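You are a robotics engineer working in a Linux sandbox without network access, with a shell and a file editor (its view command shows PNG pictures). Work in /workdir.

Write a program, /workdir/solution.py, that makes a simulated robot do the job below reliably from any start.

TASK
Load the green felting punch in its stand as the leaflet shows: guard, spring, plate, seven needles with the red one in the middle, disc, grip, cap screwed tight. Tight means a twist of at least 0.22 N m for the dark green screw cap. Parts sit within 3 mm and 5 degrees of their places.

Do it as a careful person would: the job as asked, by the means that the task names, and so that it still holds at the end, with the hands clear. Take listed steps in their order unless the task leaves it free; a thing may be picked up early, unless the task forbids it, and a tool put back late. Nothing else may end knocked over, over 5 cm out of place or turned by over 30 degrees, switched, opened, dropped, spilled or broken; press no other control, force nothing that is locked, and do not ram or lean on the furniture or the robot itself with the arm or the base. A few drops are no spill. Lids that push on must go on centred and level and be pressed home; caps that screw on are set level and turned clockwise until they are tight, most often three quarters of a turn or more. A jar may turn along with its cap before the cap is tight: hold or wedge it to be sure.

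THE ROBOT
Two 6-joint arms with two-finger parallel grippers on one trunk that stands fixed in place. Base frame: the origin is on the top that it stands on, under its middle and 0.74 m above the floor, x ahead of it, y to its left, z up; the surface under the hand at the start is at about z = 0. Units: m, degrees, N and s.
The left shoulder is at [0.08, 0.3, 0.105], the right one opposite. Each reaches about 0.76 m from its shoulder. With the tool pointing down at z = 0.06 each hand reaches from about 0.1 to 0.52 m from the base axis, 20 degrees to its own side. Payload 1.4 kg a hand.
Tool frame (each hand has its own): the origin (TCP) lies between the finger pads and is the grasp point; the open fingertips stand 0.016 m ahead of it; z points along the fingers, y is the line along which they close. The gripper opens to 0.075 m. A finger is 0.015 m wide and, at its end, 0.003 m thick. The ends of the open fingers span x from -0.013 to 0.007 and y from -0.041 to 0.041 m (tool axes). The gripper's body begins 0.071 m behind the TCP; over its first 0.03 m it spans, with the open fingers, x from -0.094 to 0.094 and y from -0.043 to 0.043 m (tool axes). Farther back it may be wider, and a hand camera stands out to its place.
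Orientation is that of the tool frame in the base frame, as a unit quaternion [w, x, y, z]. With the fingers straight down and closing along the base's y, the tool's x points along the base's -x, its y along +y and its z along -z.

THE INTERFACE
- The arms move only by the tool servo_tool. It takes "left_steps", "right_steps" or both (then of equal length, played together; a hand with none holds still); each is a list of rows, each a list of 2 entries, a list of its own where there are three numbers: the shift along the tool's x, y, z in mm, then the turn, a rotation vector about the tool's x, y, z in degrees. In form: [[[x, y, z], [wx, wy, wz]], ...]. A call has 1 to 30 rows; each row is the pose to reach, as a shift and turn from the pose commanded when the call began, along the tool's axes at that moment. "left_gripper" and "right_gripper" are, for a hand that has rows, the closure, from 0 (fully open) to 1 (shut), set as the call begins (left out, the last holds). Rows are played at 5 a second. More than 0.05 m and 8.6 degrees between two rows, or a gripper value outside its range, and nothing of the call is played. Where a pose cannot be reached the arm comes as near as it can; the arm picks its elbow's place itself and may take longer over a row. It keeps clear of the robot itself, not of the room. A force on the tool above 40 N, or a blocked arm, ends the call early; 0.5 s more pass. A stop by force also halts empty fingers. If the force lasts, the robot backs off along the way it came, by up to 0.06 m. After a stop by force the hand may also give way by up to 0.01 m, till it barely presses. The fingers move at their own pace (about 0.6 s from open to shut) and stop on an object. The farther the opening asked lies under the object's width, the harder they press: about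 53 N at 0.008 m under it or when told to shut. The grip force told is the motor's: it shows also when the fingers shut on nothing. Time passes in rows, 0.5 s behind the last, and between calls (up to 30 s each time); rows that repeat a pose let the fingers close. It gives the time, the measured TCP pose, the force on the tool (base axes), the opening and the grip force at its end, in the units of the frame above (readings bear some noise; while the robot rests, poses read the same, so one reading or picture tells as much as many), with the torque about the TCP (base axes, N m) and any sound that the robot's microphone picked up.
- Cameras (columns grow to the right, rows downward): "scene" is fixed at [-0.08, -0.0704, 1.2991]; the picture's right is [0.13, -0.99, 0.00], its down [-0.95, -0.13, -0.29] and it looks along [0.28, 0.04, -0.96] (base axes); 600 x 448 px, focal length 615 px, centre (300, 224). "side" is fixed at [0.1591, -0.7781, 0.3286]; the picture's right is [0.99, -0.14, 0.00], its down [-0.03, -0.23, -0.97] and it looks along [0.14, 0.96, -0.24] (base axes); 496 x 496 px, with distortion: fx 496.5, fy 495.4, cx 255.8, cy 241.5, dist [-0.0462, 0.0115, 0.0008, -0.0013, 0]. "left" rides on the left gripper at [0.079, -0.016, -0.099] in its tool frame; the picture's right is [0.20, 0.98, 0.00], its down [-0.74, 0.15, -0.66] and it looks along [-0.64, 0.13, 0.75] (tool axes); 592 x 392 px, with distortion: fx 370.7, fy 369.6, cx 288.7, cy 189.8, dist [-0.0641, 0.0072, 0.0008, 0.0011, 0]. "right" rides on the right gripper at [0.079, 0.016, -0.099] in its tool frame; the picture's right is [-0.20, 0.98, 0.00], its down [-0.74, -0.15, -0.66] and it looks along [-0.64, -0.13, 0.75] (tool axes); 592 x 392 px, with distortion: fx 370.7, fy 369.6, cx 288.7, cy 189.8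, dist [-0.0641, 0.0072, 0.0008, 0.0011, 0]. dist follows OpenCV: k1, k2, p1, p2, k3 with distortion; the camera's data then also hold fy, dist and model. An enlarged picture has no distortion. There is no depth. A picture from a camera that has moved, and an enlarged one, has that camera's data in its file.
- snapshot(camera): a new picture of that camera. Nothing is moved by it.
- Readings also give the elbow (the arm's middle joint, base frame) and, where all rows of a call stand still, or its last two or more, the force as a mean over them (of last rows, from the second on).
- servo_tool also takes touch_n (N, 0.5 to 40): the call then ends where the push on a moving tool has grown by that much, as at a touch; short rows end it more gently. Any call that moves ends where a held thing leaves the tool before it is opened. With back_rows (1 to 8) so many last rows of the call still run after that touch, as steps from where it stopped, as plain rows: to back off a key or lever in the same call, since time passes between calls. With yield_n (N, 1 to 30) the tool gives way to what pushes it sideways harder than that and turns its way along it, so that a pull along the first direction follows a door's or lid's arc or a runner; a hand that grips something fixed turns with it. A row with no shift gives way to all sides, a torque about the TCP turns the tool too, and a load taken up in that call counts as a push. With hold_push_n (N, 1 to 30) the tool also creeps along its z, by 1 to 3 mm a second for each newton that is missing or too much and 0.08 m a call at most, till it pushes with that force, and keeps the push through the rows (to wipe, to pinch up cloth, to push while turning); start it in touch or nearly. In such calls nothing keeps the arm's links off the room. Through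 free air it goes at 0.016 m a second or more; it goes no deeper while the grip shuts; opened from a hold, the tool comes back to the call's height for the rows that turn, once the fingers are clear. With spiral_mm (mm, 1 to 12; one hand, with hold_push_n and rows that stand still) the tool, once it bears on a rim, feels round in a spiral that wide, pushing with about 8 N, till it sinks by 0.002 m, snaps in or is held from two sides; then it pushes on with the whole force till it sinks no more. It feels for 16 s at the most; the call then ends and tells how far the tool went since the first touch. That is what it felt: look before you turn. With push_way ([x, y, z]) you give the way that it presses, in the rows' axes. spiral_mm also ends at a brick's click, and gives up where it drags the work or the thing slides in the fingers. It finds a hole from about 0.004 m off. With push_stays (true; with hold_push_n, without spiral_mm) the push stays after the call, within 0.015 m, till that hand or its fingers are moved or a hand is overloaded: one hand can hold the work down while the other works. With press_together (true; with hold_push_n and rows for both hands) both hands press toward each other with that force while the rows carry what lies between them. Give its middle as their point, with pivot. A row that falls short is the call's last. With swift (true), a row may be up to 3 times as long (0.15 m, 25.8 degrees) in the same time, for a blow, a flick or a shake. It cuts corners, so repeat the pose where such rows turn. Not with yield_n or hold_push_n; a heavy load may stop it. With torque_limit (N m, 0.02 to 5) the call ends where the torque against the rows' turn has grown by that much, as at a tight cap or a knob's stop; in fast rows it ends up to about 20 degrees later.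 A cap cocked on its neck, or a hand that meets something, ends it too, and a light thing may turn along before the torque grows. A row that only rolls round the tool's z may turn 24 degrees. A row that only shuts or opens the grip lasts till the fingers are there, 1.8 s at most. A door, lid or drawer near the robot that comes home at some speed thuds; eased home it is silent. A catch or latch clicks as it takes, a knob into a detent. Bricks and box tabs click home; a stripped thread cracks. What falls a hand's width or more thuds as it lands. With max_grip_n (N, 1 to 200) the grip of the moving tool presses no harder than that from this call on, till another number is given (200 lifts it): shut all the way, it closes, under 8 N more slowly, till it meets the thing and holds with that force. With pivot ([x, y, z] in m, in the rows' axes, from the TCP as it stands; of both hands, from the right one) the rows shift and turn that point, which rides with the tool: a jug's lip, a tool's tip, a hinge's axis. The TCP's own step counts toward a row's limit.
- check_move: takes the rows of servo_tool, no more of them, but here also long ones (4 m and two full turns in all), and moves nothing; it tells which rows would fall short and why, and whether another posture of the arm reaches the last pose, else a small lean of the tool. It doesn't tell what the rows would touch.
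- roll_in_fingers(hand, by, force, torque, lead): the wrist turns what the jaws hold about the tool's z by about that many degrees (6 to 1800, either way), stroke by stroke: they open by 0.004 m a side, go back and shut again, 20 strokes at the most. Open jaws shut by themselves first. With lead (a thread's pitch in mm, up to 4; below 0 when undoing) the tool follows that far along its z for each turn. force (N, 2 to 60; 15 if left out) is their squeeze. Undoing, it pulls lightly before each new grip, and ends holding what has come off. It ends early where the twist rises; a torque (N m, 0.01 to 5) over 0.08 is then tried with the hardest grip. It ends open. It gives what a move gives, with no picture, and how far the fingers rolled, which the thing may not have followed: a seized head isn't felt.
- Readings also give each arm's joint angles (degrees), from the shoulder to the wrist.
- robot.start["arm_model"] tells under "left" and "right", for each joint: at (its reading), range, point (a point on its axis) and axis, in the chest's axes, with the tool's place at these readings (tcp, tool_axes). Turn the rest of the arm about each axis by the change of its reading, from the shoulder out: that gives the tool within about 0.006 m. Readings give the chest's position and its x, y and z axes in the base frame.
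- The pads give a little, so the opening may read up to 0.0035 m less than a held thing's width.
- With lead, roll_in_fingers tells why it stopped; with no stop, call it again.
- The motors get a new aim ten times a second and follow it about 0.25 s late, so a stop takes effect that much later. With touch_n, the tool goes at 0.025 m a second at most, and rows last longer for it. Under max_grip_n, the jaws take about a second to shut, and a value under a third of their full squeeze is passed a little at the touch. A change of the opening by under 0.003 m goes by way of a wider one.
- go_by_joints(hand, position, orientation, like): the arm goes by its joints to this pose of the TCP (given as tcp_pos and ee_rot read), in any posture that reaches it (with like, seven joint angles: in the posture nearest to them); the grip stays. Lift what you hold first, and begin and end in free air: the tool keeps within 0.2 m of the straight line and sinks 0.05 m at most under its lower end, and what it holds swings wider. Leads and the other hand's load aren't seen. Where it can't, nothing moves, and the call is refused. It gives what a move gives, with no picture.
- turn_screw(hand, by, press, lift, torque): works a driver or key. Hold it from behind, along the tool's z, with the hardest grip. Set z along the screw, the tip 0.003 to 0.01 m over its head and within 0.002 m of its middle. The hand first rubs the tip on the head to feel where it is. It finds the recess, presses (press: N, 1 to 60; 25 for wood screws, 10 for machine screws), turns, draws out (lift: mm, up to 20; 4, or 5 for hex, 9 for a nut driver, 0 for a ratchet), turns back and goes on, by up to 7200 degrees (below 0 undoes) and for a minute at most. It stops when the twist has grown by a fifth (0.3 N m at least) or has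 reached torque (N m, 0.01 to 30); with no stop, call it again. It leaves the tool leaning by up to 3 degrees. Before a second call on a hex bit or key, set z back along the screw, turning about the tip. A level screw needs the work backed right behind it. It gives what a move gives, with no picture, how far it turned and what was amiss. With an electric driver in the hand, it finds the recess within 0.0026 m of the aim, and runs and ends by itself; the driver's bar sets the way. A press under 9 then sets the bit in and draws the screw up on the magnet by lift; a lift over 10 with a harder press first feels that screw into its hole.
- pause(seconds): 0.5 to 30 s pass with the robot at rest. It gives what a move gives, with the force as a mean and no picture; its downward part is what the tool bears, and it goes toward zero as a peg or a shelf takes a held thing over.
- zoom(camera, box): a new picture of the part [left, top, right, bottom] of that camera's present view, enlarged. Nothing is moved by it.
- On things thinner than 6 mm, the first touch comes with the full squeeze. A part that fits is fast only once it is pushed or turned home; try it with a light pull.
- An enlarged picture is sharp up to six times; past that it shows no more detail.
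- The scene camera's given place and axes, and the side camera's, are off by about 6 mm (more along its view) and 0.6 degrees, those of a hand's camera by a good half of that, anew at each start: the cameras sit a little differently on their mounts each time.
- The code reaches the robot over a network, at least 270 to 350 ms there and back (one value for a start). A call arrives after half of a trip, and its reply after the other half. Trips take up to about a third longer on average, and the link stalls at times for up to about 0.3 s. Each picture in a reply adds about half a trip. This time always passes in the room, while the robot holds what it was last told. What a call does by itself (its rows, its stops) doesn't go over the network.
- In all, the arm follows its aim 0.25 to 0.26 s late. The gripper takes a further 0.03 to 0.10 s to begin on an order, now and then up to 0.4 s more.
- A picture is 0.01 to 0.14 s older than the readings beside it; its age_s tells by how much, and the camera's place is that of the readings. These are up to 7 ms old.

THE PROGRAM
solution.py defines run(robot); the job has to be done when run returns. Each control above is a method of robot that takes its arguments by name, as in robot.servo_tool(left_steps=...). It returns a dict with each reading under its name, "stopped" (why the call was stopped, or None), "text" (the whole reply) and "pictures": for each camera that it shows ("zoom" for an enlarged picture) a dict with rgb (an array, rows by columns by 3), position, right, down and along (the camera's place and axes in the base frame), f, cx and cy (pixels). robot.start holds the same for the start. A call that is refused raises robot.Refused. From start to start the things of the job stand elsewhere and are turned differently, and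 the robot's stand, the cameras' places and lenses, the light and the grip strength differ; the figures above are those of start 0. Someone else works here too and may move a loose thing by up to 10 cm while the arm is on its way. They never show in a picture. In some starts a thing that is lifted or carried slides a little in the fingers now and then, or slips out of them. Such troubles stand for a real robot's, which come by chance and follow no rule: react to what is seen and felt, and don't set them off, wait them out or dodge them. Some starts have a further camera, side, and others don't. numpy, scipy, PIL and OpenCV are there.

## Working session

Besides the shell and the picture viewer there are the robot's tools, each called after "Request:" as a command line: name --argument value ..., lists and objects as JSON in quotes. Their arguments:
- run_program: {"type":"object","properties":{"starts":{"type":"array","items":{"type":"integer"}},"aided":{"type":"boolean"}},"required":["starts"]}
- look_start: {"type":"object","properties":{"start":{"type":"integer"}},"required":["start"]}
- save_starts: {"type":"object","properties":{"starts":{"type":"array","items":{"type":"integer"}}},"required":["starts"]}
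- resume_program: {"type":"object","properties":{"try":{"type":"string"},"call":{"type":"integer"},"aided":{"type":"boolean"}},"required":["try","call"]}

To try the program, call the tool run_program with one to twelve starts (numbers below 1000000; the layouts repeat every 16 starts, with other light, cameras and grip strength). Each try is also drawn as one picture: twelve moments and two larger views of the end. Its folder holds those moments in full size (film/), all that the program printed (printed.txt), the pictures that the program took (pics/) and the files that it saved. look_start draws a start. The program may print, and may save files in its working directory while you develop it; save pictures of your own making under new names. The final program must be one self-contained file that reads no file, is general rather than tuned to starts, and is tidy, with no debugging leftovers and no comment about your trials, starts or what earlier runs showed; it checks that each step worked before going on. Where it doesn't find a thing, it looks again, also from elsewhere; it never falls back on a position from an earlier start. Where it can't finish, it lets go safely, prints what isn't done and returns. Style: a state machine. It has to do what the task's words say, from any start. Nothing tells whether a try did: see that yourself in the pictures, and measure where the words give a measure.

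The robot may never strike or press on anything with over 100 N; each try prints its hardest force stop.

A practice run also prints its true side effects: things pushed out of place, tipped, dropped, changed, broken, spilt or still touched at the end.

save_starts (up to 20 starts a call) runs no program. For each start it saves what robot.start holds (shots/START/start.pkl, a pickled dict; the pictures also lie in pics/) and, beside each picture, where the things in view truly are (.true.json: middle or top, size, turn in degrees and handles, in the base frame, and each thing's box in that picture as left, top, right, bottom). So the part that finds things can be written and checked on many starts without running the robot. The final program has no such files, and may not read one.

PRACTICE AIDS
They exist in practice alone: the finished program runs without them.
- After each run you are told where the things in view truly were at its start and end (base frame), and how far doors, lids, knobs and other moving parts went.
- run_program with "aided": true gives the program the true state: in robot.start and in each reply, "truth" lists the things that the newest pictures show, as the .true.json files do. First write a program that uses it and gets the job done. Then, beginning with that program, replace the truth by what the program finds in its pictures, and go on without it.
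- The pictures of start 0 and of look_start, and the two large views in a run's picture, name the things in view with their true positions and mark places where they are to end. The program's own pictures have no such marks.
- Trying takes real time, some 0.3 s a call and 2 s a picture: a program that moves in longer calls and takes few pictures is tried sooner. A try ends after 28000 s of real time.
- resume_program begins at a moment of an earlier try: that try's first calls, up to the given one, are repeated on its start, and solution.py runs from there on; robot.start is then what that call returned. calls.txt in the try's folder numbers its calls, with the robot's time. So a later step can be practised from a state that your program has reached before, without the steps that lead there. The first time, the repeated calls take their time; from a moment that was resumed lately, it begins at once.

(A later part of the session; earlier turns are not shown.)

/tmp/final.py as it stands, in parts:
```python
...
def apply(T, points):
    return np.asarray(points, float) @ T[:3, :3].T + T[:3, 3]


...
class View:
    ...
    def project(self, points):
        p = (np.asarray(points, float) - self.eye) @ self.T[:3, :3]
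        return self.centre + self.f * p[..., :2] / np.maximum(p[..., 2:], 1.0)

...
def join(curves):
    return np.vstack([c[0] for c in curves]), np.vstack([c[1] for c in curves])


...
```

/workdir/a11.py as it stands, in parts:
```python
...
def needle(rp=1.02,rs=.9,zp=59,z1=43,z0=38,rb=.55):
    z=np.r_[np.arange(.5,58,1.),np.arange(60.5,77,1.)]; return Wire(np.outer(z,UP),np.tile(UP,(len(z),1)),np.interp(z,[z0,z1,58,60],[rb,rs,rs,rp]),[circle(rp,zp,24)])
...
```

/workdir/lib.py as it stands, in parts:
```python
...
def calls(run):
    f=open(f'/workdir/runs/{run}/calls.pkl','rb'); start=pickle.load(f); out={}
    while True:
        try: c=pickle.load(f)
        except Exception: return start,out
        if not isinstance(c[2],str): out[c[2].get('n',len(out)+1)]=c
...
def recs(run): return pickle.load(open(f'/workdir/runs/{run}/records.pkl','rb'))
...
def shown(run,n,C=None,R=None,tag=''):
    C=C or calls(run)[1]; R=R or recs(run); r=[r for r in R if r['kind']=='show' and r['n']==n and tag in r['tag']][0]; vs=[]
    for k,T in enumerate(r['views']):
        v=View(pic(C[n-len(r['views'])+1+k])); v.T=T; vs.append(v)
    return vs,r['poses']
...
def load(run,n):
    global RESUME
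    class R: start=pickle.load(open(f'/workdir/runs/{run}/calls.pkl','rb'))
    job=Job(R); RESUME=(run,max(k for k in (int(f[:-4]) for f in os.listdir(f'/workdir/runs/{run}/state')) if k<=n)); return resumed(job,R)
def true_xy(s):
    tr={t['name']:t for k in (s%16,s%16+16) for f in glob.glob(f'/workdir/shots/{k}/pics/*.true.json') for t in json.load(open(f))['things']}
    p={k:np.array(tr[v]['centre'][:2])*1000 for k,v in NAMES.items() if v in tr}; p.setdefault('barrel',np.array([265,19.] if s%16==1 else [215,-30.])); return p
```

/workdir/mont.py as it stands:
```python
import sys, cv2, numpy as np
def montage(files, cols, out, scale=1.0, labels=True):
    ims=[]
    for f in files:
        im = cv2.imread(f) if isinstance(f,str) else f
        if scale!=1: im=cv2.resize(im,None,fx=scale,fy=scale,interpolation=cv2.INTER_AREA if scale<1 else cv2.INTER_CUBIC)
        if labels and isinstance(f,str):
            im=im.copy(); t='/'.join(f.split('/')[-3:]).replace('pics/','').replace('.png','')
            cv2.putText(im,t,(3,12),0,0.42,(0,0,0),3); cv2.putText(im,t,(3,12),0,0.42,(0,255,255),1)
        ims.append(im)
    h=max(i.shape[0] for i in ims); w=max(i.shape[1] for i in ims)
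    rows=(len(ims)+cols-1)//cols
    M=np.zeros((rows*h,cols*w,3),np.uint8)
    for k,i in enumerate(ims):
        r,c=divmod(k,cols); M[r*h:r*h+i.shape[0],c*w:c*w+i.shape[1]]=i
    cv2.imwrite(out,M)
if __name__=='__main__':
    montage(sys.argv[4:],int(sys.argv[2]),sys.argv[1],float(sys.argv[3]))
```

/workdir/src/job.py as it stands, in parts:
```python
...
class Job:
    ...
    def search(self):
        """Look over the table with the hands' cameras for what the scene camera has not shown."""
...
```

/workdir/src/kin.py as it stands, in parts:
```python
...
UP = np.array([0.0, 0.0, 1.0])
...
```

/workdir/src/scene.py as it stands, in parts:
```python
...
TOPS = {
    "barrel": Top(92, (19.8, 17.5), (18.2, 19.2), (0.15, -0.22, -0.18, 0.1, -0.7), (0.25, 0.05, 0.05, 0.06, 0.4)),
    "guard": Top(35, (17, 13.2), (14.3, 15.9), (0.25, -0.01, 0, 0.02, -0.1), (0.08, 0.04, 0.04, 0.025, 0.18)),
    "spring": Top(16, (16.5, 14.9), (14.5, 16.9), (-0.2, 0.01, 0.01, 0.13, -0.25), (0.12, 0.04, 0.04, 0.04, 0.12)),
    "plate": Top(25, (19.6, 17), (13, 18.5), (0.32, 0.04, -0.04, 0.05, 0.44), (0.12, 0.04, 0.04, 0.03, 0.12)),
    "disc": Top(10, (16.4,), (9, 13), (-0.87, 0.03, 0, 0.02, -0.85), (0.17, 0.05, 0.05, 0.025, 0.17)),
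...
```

Request:
save_starts --starts '[120,121,122,123,124,125,126,127,128,129,130,131,132,133,134,135,136,137,138,139]'

```text
shots/120: start.pkl, pics/000_scene.true.json, pics/000_right.true.json, pics/000_left.true.json, pics/000_side.true.json
shots/121: start.pkl, pics/000_scene.true.json, pics/000_right.true.json, pics/000_left.true.json, pics/000_side.true.json
shots/122: start.pkl, pics/000_scene.true.json, pics/000_right.true.json, pics/000_left.true.json, pics/000_side.true.json
shots/123: start.pkl, pics/000_scene.true.json, pics/000_right.true.json, pics/000_left.true.json, pics/000_side.true.json
shots/124: start.pkl, pics/000_scene.true.json, pics/000_right.true.json, pics/000_left.true.json, pics/000_side.true.json
shots/125: start.pkl, pics/000_scene.true.json, pics/000_right.true.json, pics/000_left.true.json, pics/000_side.true.json
shots/126: start.pkl, pics/000_scene.true.json, pics/000_right.true.json, pics/000_left.true.json, pics/000_side.true.json
shots/127: start.pkl, pics/000_scene.true.json, pics/000_right.true.json, pics/000_left.true.json, pics/000_side.true.json
shots/128: start.pkl, pics/000_scene.true.json, pics/000_right.true.json, pics/000_left.true.json, pics/000_side.true.json
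shots/129: start.pkl, pics/000_scene.true.json, pics/000_right.true.json, pics/000_left.true.json, pics/000_side.true.json
shots/130: start.pkl, pics/000_scene.true.json, pics/000_right.true.json, pics/000_left.true.json, pics/000_side.true.json
shots/131: start.pkl, pics/000_scene.true.json, pics/000_right.true.json, pics/000_left.true.json, pics/000_side.true.json
shots/132: start.pkl, pics/000_scene.true.json, pics/000_right.true.json, pics/000_left.true.json, pics/000_side.true.json
shots/133: start.pkl, pics/000_scene.true.json, pics/000_right.true.json, pics/000_left.true.json, pics/000_side.true.json
shots/134: start.pkl, pics/000_scene.true.json, pics/000_right.true.json, pics/000_left.true.json, pics/000_side.true.json
shots/135: start.pkl, pics/000_scene.true.json, pics/000_right.true.json, pics/000_left.true.json, pics/000_side.true.json
shots/136: start.pkl, pics/000_scene.true.json, pics/000_right.true.json, pics/000_left.true.json, pics/000_side.true.json
shots/137: start.pkl, pics/000_scene.true.json, pics/000_right.true.json, pics/000_left.true.json, pics/000_side.true.json
shots/138: start.pkl, pics/000_scene.true.json, pics/000_right.true.json, pics/000_left.true.json, pics/000_side.true.json
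shots/139: start.pkl, pics/000_scene.true.json, pics/000_right.true.json, pics/000_left.true.json, pics/000_side.true.json
```

Request:
save_starts --starts '[140,141,142,143,144,145,146,147,148,149,150,151,152,153,154,155,156,157,158,159]'

```text
shots/140: start.pkl, pics/000_scene.true.json, pics/000_right.true.json, pics/000_left.true.json, pics/000_side.true.json
shots/141: start.pkl, pics/000_scene.true.json, pics/000_right.true.json, pics/000_left.true.json, pics/000_side.true.json
shots/142: start.pkl, pics/000_scene.true.json, pics/000_right.true.json, pics/000_left.true.json, pics/000_side.true.json
shots/143: start.pkl, pics/000_scene.true.json, pics/000_right.true.json, pics/000_left.true.json, pics/000_side.true.json
shots/144: start.pkl, pics/000_scene.true.json, pics/000_right.true.json, pics/000_left.true.json, pics/000_side.true.json
shots/145: start.pkl, pics/000_scene.true.json, pics/000_right.true.json, pics/000_left.true.json, pics/000_side.true.json
shots/146: start.pkl, pics/000_scene.true.json, pics/000_right.true.json, pics/000_left.true.json, pics/000_side.true.json
shots/147: start.pkl, pics/000_scene.true.json, pics/000_right.true.json, pics/000_left.true.json, pics/000_side.true.json
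shots/148: start.pkl, pics/000_scene.true.json, pics/000_right.true.json, pics/000_left.true.json, pics/000_side.true.json
shots/149: start.pkl, pics/000_scene.true.json, pics/000_right.true.json, pics/000_left.true.json, pics/000_side.true.json
shots/150: start.pkl, pics/000_scene.true.json, pics/000_right.true.json, pics/000_left.true.json, pics/000_side.true.json
shots/151: start.pkl, pics/000_scene.true.json, pics/000_right.true.json, pics/000_left.true.json, pics/000_side.true.json
shots/152: start.pkl, pics/000_scene.true.json, pics/000_right.true.json, pics/000_left.true.json, pics/000_side.true.json
shots/153: start.pkl, pics/000_scene.true.json, pics/000_right.true.json, pics/000_left.true.json, pics/000_side.true.json
shots/154: start.pkl, pics/000_scene.true.json, pics/000_right.true.json, pics/000_left.true.json, pics/000_side.true.json
shots/155: start.pkl, pics/000_scene.true.json, pics/000_right.true.json, pics/000_left.true.json, pics/000_side.true.json
shots/156: start.pkl, pics/000_scene.true.json, pics/000_right.true.json, pics/000_left.true.json, pics/000_side.true.json
shots/157: start.pkl, pics/000_scene.true.json, pics/000_right.true.json, pics/000_left.true.json, pics/000_side.true.json
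shots/158: start.pkl, pics/000_scene.true.json, pics/000_right.true.json, pics/000_left.true.json, pics/000_side.true.json
shots/159: start.pkl, pics/000_scene.true.json, pics/000_right.true.json, pics/000_left.true.json, pics/000_side.true.json
```

Request:
save_starts --starts '[160,161,162,163,164,165,166,167,168,169,170,171,172,173,174,175,176,177,178,179]'

```text
shots/160: start.pkl, pics/000_scene.true.json, pics/000_right.true.json, pics/000_left.true.json, pics/000_side.true.json
shots/161: start.pkl, pics/000_scene.true.json, pics/000_right.true.json, pics/000_left.true.json, pics/000_side.true.json
shots/162: start.pkl, pics/000_scene.true.json, pics/000_right.true.json, pics/000_left.true.json, pics/000_side.true.json
shots/163: start.pkl, pics/000_scene.true.json, pics/000_right.true.json, pics/000_left.true.json, pics/000_side.true.json
shots/164: start.pkl, pics/000_scene.true.json, pics/000_right.true.json, pics/000_left.true.json, pics/000_side.true.json
shots/165: start.pkl, pics/000_scene.true.json, pics/000_right.true.json, pics/000_left.true.json, pics/000_side.true.json
shots/166: start.pkl, pics/000_scene.true.json, pics/000_right.true.json, pics/000_left.true.json, pics/000_side.true.json
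shots/167: start.pkl, pics/000_scene.true.json, pics/000_right.true.json, pics/000_left.true.json, pics/000_side.true.json
shots/168: start.pkl, pics/000_scene.true.json, pics/000_right.true.json, pics/000_left.true.json, pics/000_side.true.json
shots/169: start.pkl, pics/000_scene.true.json, pics/000_right.true.json, pics/000_left.true.json, pics/000_side.true.json
shots/170: start.pkl, pics/000_scene.true.json, pics/000_right.true.json, pics/000_left.true.json, pics/000_side.true.json
shots/171: start.pkl, pics/000_scene.true.json, pics/000_right.true.json, pics/000_left.true.json, pics/000_side.true.json
shots/172: start.pkl, pics/000_scene.true.json, pics/000_right.true.json, pics/000_left.true.json, pics/000_side.true.json
shots/173: start.pkl, pics/000_scene.true.json, pics/000_right.true.json, pics/000_left.true.json, pics/000_side.true.json
shots/174: start.pkl, pics/000_scene.true.json, pics/000_right.true.json, pics/000_left.true.json, pics/000_side.true.json
shots/175: start.pkl, pics/000_scene.true.json, pics/000_right.true.json, pics/000_left.true.json, pics/000_side.true.json
shots/176: start.pkl, pics/000_scene.true.json, pics/000_right.true.json, pics/000_left.true.json, pics/000_side.true.json
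shots/177: start.pkl, pics/000_scene.true.json, pics/000_right.true.json, pics/000_left.true.json, pics/000_side.true.json
shots/178: start.pkl, pics/000_scene.true.json, pics/000_right.true.json, pics/000_left.true.json, pics/000_side.true.json
shots/179: start.pkl, pics/000_scene.true.json, pics/000_right.true.json, pics/000_left.true.json, pics/000_side.true.json
```

Request:
save_starts --starts '[180,181,182,183,184,185,186,187,188,189,190,191,192,193,194,195,196,197,198,199]'

```text
shots/180: start.pkl, pics/000_scene.true.json, pics/000_right.true.json, pics/000_left.true.json, pics/000_side.true.json
shots/181: start.pkl, pics/000_scene.true.json, pics/000_right.true.json, pics/000_left.true.json, pics/000_side.true.json
shots/182: start.pkl, pics/000_scene.true.json, pics/000_right.true.json, pics/000_left.true.json, pics/000_side.true.json
shots/183: start.pkl, pics/000_scene.true.json, pics/000_right.true.json, pics/000_left.true.json, pics/000_side.true.json
shots/184: start.pkl, pics/000_scene.true.json, pics/000_right.true.json, pics/000_left.true.json, pics/000_side.true.json
shots/185: start.pkl, pics/000_scene.true.json, pics/000_right.true.json, pics/000_left.true.json, pics/000_side.true.json
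shots/186: start.pkl, pics/000_scene.true.json, pics/000_right.true.json, pics/000_left.true.json, pics/000_side.true.json
shots/187: start.pkl, pics/000_scene.true.json, pics/000_right.true.json, pics/000_left.true.json, pics/000_side.true.json
shots/188: start.pkl, pics/000_scene.true.json, pics/000_right.true.json, pics/000_left.true.json, pics/000_side.true.json
shots/189: start.pkl, pics/000_scene.true.json, pics/000_right.true.json, pics/000_left.true.json, pics/000_side.true.json
shots/190: start.pkl, pics/000_scene.true.json, pics/000_right.true.json, pics/000_left.true.json, pics/000_side.true.json
shots/191: start.pkl, pics/000_scene.true.json, pics/000_right.true.json, pics/000_left.true.json, pics/000_side.true.json
shots/192: start.pkl, pics/000_scene.true.json, pics/000_right.true.json, pics/000_left.true.json, pics/000_side.true.json
shots/193: start.pkl, pics/000_scene.true.json, pics/000_right.true.json, pics/000_left.true.json, pics/000_side.true.json
shots/194: start.pkl, pics/000_scene.true.json, pics/000_right.true.json, pics/000_left.true.json, pics/000_side.true.json
shots/195: start.pkl, pics/000_scene.true.json, pics/000_right.true.json, pics/000_left.true.json, pics/000_side.true.json
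shots/196: start.pkl, pics/000_scene.true.json, pics/000_right.true.json, pics/000_left.true.json, pics/000_side.true.json
shots/197: start.pkl, pics/000_scene.true.json, pics/000_right.true.json, pics/000_left.true.json, pics/000_side.true.json
shots/198: start.pkl, pics/000_scene.true.json, pics/000_right.true.json, pics/000_left.true.json, pics/000_side.true.json
shots/199: start.pkl, pics/000_scene.true.json, pics/000_right.true.json, pics/000_left.true.json, pics/000_side.true.json
```

```bash
cd /workdir && cat > an_cam.py <<'E'
import glob,pickle,numpy as np,cv2,os
from mont import montage
S={}
for d in glob.glob('shots/*'): S[int(d[6:])]=pickle.load(open(d+'/start.pkl','rb'))['pictures']
for f in sorted(glob.glob('runs/0[1-5]*/calls.pkl')):
    s=int(f.split('start')[1].split('/')[0])
    if s not in S:
        try: S[s]=pickle.load(open(f,'rb'))['pictures']
        except Exception: pass
def st(im):
    im=im.astype(np.float32); g=im.mean(2); n=np.median(np.abs(g-cv2.blur(g,(3,3))))
    m=np.median(np.log(im+12).reshape(-1,3)-np.log(im[...,1:2]+12).reshape(-1,1),0)
    gr=np.hypot(*np.gradient(g)); gb=np.hypot(*np.gradient(cv2.GaussianBlur(g,(0,0),2)))
    return np.median(g),(im.max(2)>250).mean(),n,m[0]-m[2],m[0]+m[2],np.percentile(gr,99.5)/np.percentile(gb,99.5)
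print(len(S)); ims=[]
for cams in (['scene'],['left','right']):
    K=[(s,c) for s in S for c in cams]; X=np.array([st(S[s][c]['rgb']) for s,c in K])
    for j,name in enumerate(['level','clip','noise','warm','magenta','sharp']):
        o=np.argsort(X[:,j]); f=lambda i:f'{K[i][0]}{K[i][1][0]}:{X[i,j]:.2f}'
        print(cams[0],name,' '.join(map(f,o[:5])),'| %.2f |'%np.median(X[:,j]),' '.join(map(f,o[-6:])))
    o=np.argsort(X[:,0])
    for i in [*o[:2],*o[-3:]]:
        im=cv2.resize(S[K[i][0]][K[i][1]]['rgb'][:,:,::-1],(300,224),interpolation=cv2.INTER_AREA); cv2.putText(im,str(K[i]),(3,15),0,.5,(0,0,255)); ims.append(im)
montage(ims,5,'v/a.jpg')
E
python3 an_cam.py
```

```text
191
scene level 89s:91.00 117s:91.33 48s:93.00 35s:101.33 116s:102.67 | 126.33 | 52s:157.00 173s:161.33 162s:163.67 169s:163.67 33s:165.00 120s:212.33
scene clip 163s:0.00 154s:0.00 198s:0.00 109s:0.00 89s:0.00 | 0.00 | 22s:0.09 143s:0.10 33s:0.10 60s:0.11 173s:0.13 120s:0.36
scene noise 137s:0.52 141s:0.52 61s:0.52 16s:0.52 47s:0.56 | 1.00 | 27s:1.59 121s:1.63 70s:1.63 65s:1.63 187s:1.67 108s:1.74
scene warm 21s:-0.23 36s:-0.13 153s:-0.13 41s:-0.12 197s:-0.11 | 0.04 | 100s:0.15 60s:0.15 107s:0.16 186s:0.17 187s:0.17 28s:0.20
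scene magenta 21s:-0.12 81s:-0.11 140s:-0.11 187s:-0.11 199s:-0.10 | -0.05 | 60s:0.01 122s:0.01 59s:0.01 50s:0.01 139s:0.02 198s:0.02
scene sharp 12s:2.47 155s:2.52 56s:2.52 28s:2.53 160s:2.55 | 3.42 | 15s:4.71 105s:4.77 29s:4.82 121s:5.02 118s:5.10 153s:5.33
left level 94r:70.67 166l:74.33 143r:75.33 42r:85.33 40r:86.33 | 117.00 | 185l:156.33 52l:157.33 173r:159.00 71r:159.67 77r:166.67 140l:167.67
left clip 20r:0.00 76l:0.00 78l:0.00 198l:0.00 198r:0.00 | 0.00 | 77l:0.10 71r:0.11 180r:0.13 162l:0.13 22l:0.14 132r:0.15
left noise 140l:0.33 32l:0.33 123l:0.33 95l:0.33 196l:0.33 | 0.67 | 90l:1.26 135r:1.30 175r:1.33 193l:1.33 52r:1.33 148r:1.33
left warm 35l:-0.18 12l:-0.14 50r:-0.12 117l:-0.11 108l:-0.11 | 0.03 | 17r:0.15 186l:0.16 123l:0.17 143l:0.19 7l:0.19 132r:0.23
left magenta 5r:-0.12 58r:-0.12 81r:-0.11 181l:-0.11 81l:-0.11 | -0.06 | 15r:0.00 1l:0.01 75l:0.01 36l:0.01 108r:0.01 150l:0.01
left sharp 159l:1.55 196l:1.55 37l:1.57 171r:1.58 25r:1.62 | 2.12 | 76r:2.81 35l:2.83 87l:2.83 67l:2.89 14l:2.90 127r:3.06
```

View /workdir/v/a.jpg

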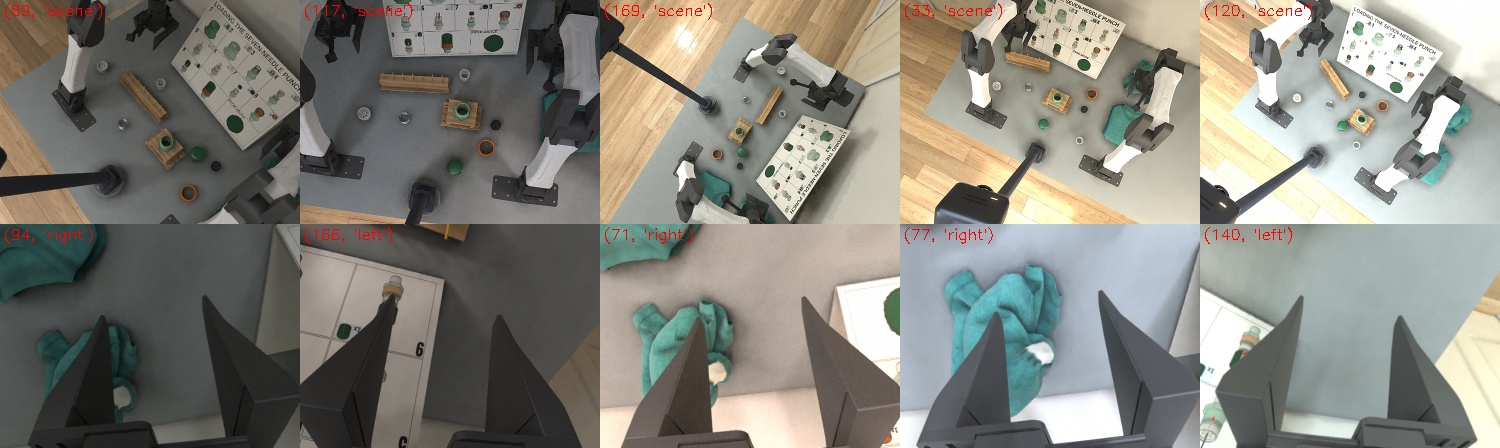

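```bash
cd /workdir && cat > an_as9.py <<'E'
from lib import *
ims=[]
for run,ns in (('111',(701,706,709,714)),('115',(706,711,720,725)),('115',(757,761,765,770))):
    run='051_start'+run; C=calls(run)[1]; RR=recs(run)
    for n in ns:
        (v,),P=shown(run,n,C,RR); T=P[0] if P else T
        p=apply(T,UP*57); u=v.project(p); s=np.linalg.norm(v.project(p+v.T[:3,0])-u)
        im=cv2.getRectSubPix(np.ascontiguousarray(v.rgb[:,:,::-1]),(int(s*13),int(s*54)),tuple(map(float,u))); ims.append(cv2.resize(im,(125,520),interpolation=cv2.INTER_CUBIC)[::-1,::-1])
montage(ims,12,'v/a.jpg')
run='051_start120'; R=recs(run)
for r in R:
    if r['kind']=='top' and r['n']<23:
        for k,p in true_xy(120).items():
            if np.linalg.norm(r['centre'][:2]-p)<12 and k in TOPS and TOPS[k].height==r['centre'][2]: print(k,round(r['score'],2),r['looks'],(r['looks']-TOPS[k].looks)/TOPS[k].leeway)
print(sorted([(round(float(r['score']),2),tuple(r['centre'][:2].astype(int).tolist())) for r in R if r['kind']=='top' and r['n']==21])[::-1][:12])
E
python3 an_as9.py
```

```text
barrel 0.87 [ 0.08 -0.01 -0.03  0.05 -0.91] [-0.3   4.25  3.1  -0.81 -0.51]
barrel 0.88 [ 0.08 -0.01 -0.03  0.05 -0.91] [-0.3   4.17  2.93 -0.84 -0.53]
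disc 0.64 [-0.81  0.01 -0.    0.02 -0.8 ] [ 0.33 -0.31 -0.04 -0.    0.27]
disc 0.87 [-0.83  0.01 -0.    0.02 -0.81] [ 0.24 -0.31 -0.07 -0.15  0.23]
grip 0.93 [-0.16  0.24 -0.72  0.03 -0.36] [-0.41 -2.54 -0.44 -0.29  0.12]
grip 0.94 [-0.17  0.23 -0.72  0.03 -0.36] [-0.43 -2.57 -0.47 -0.27  0.13]
spring 0.67 [-0.19  0.01  0.    0.07 -0.28] [ 0.11  0.04 -0.23 -1.39 -0.23]
spring 0.43 [-0.16  0.    0.01  0.1  -0.35] [ 0.35 -0.13 -0.11 -0.7  -0.82]
plate 0.66 [ 0.21  0.02 -0.    0.1   0.21] [-0.93 -0.41  0.94  1.75 -1.88]
plate 0.63 [ 0.22  0.02 -0.    0.08  0.22] [-0.82 -0.41  1.    0.84 -1.83]
cap 0.85 [-0.53 -0.55 -0.3   0.07 -0.46] [-0.13  0.14 -0.04 -0.06  0.05]
cap 0.33 [-0.35 -0.02 -0.24  0.18 -0.58] [ 0.61  3.64  0.82  1.82 -0.34]
cap 0.87 [-0.52 -0.55 -0.3   0.07 -0.46] [-0.1   0.13 -0.03 -0.05  0.08]
guard 0.83 [ 0.07  0.02  0.01  0.   -0.26] [-2.29  0.81  0.3  -0.63 -0.89]
guard 0.76 [ 0.01  0.02  0.01  0.   -0.24] [-3.03  0.82  0.31 -0.64 -0.79]
guard 0.75 [ 0.01  0.02  0.01  0.   -0.24] [-3.05  0.82  0.31 -0.67 -0.78]
[(0.92, (352, -23)), (0.91, (362, -126)), (0.91, (362, -126)), (0.88, (260, -82)), (0.87, (260, -82)), (0.78, (169, 212)), (0.73, (229, 69)), (0.73, (170, 213)), (0.7, (154, -129)), (0.68, (152, -131)), (0.61, (182, -30)), (0.6, (348, -24))]
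```

View /workdir/v/a.jpg

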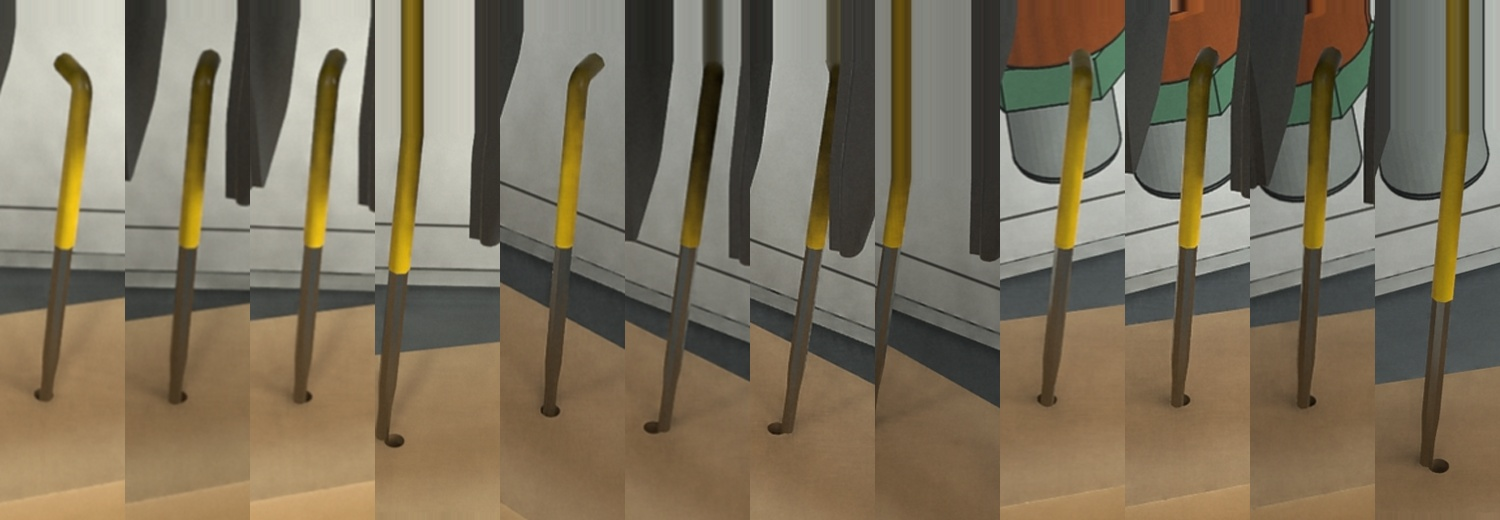

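```bash
cd /workdir && grep -h '"red needle"' old/*.py | sort | uniq -c; grep -l 'NEEDLE, 2.0, 9' old/*; ls old; python3 - <<'E'
import glob,re,numpy as np,collections
num=lambda s:np.array(s.split(),float)
for pre in ('020','021','022','024','025','027','039'):
    X=[];tr=collections.Counter()
    for f in sorted(glob.glob(f'runs/{pre}*/notes.txt')):
        cur=None
        for l in open(f):
            if 'STATE insert' in l and 'needle' in l: cur=[f[14:-10],[]]; X.append(cur); name='needle'
            elif 'STATE' in l and 'needle' not in l: cur=None
            m=re.search(r'measure .*needle.* foot \[(.*?)\] tilt \[(.*?)\] change \[(.*?)\]',l)
            if m and cur: cur[1].append(np.r_[num(m[1]),num(m[2]),num(m[3])])
            if 'TROUBLE' in l: tr[f[14:-10]+' '+l.split('TROUBLE')[1].strip()[:60]]+=1
    X=[x for x in X if x[1]]
    if not X: continue
    print(pre,len(X),'first tilt pct',np.percentile([np.hypot(*x[1][0][3:5]) for x in X],[50,90,99]).round(1))
    print('  ',[(x[0],np.array(x[1])[:,7].round(1)[np.abs(np.array(x[1])[:,7])>1.5].tolist()) for x in X if np.abs(np.array(x[1])[:,7]).max()>2.4]); print('  ',dict(tr))
E
```

```text
      1     Part("red needle", NEEDLE, 2.0, 14.0, NEEDLE_STAGES, 23),
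      4     Part("red needle", NEEDLE, 2.0, 9.0, NEEDLE_STAGES, 23),
old/job_holdrack.py
old/solution_024.py
old/solution_025.py
old/solution_027.py
job_holdrack.py
solution_024.py
solution_025.py
solution_027.py
solution_039.py
src0
src_024
src_c2
src_c3
src_c4
024 84 first tilt pct [1.3 2.  2.5]
   [('67', [3.3])]
   {'52 pick the spring is not where it was': 1, '52 pick the right arm was stopped: out of reach': 1, '58 carry the left arm was stopped: stopped in row 9 (left hand)': 1, '58 pick the robot is in its own way at the plate': 1, '62 insert the guard is not seen in the hand': 1, '63 pick the guard is not where it was': 1, '64 insert the grip is not seen in the hand': 1, '65 check the left camera does not find the barrel': 6, '70 pick the robot is in its own way at the plate': 1, '71 calibrate the right camera does not find the barrel': 1, '71 pick the disc is not where it was': 1}
025 78 first tilt pct [1.5 2.4 6. ]
   [('76', [4.2]), ('76', [3.3, -2.0]), ('77', [-2.8]), ('77', [3.8, -5.0]), ('84', [-2.8])]
   {'73 insert the grip does not go in': 1, '76 insert the needle 2 is not seen in the hand': 1, '76 pick the cap is not where it was': 1, '78 pick the grip is not where it was': 1, '85 carry the right arm was stopped: stopped in row 10 (right ha': 1, '85 insert the cap does not go in': 5, '86 pick the robot is in its own way at the plate': 2, '86 survey the left arm has no clear way': 4, '86 clear the left arm has no clear way': 3}
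027 74 first tilt pct [1.4 2.2 3. ]
   [('90', [6.0]), ('90', [3.5])]
   {'102 draw the red needle sticks in the rack': 3, '102 draw the rack is not where it was': 2, '88 insert the grip does not go in': 1, '90 pick the plate is not where it was': 1, '93 search the guard is nowhere to be seen': 6, '95 draw the needle 4 sticks in the rack': 5, '95 read_rack the rack is not where it was': 1}
039 72 first tilt pct [1.4 2.2 3. ]
   [('93', [-3.0])]
   {'100 insert the spring does not go in': 2, '100 draw the needle 1 sticks in the rack': 6, '103 insert the grip does not go in': 2, '104 retake the jaws have not got hold of the spring': 1, '105 draw the needle 1 sticks in the rack': 5, '105 insert the right camera does not find the barrel': 1, '107 draw the red needle sticks in the rack': 3, '107 pick the jaws have not got hold of the disc': 1, '97 pick the grip is not where it was': 1, '99 pick the grip is not where it was': 1, '99 pick no hand can take the grip': 3, '99 pick the right arm was stopped: out of reach': 2}grep: old/src0: Is a directory
grep: old/src_024: Is a directory
grep: old/src_c2: Is a directory
grep: old/src_c3: Is a directory
grep: old/src_c4: Is a directory
```

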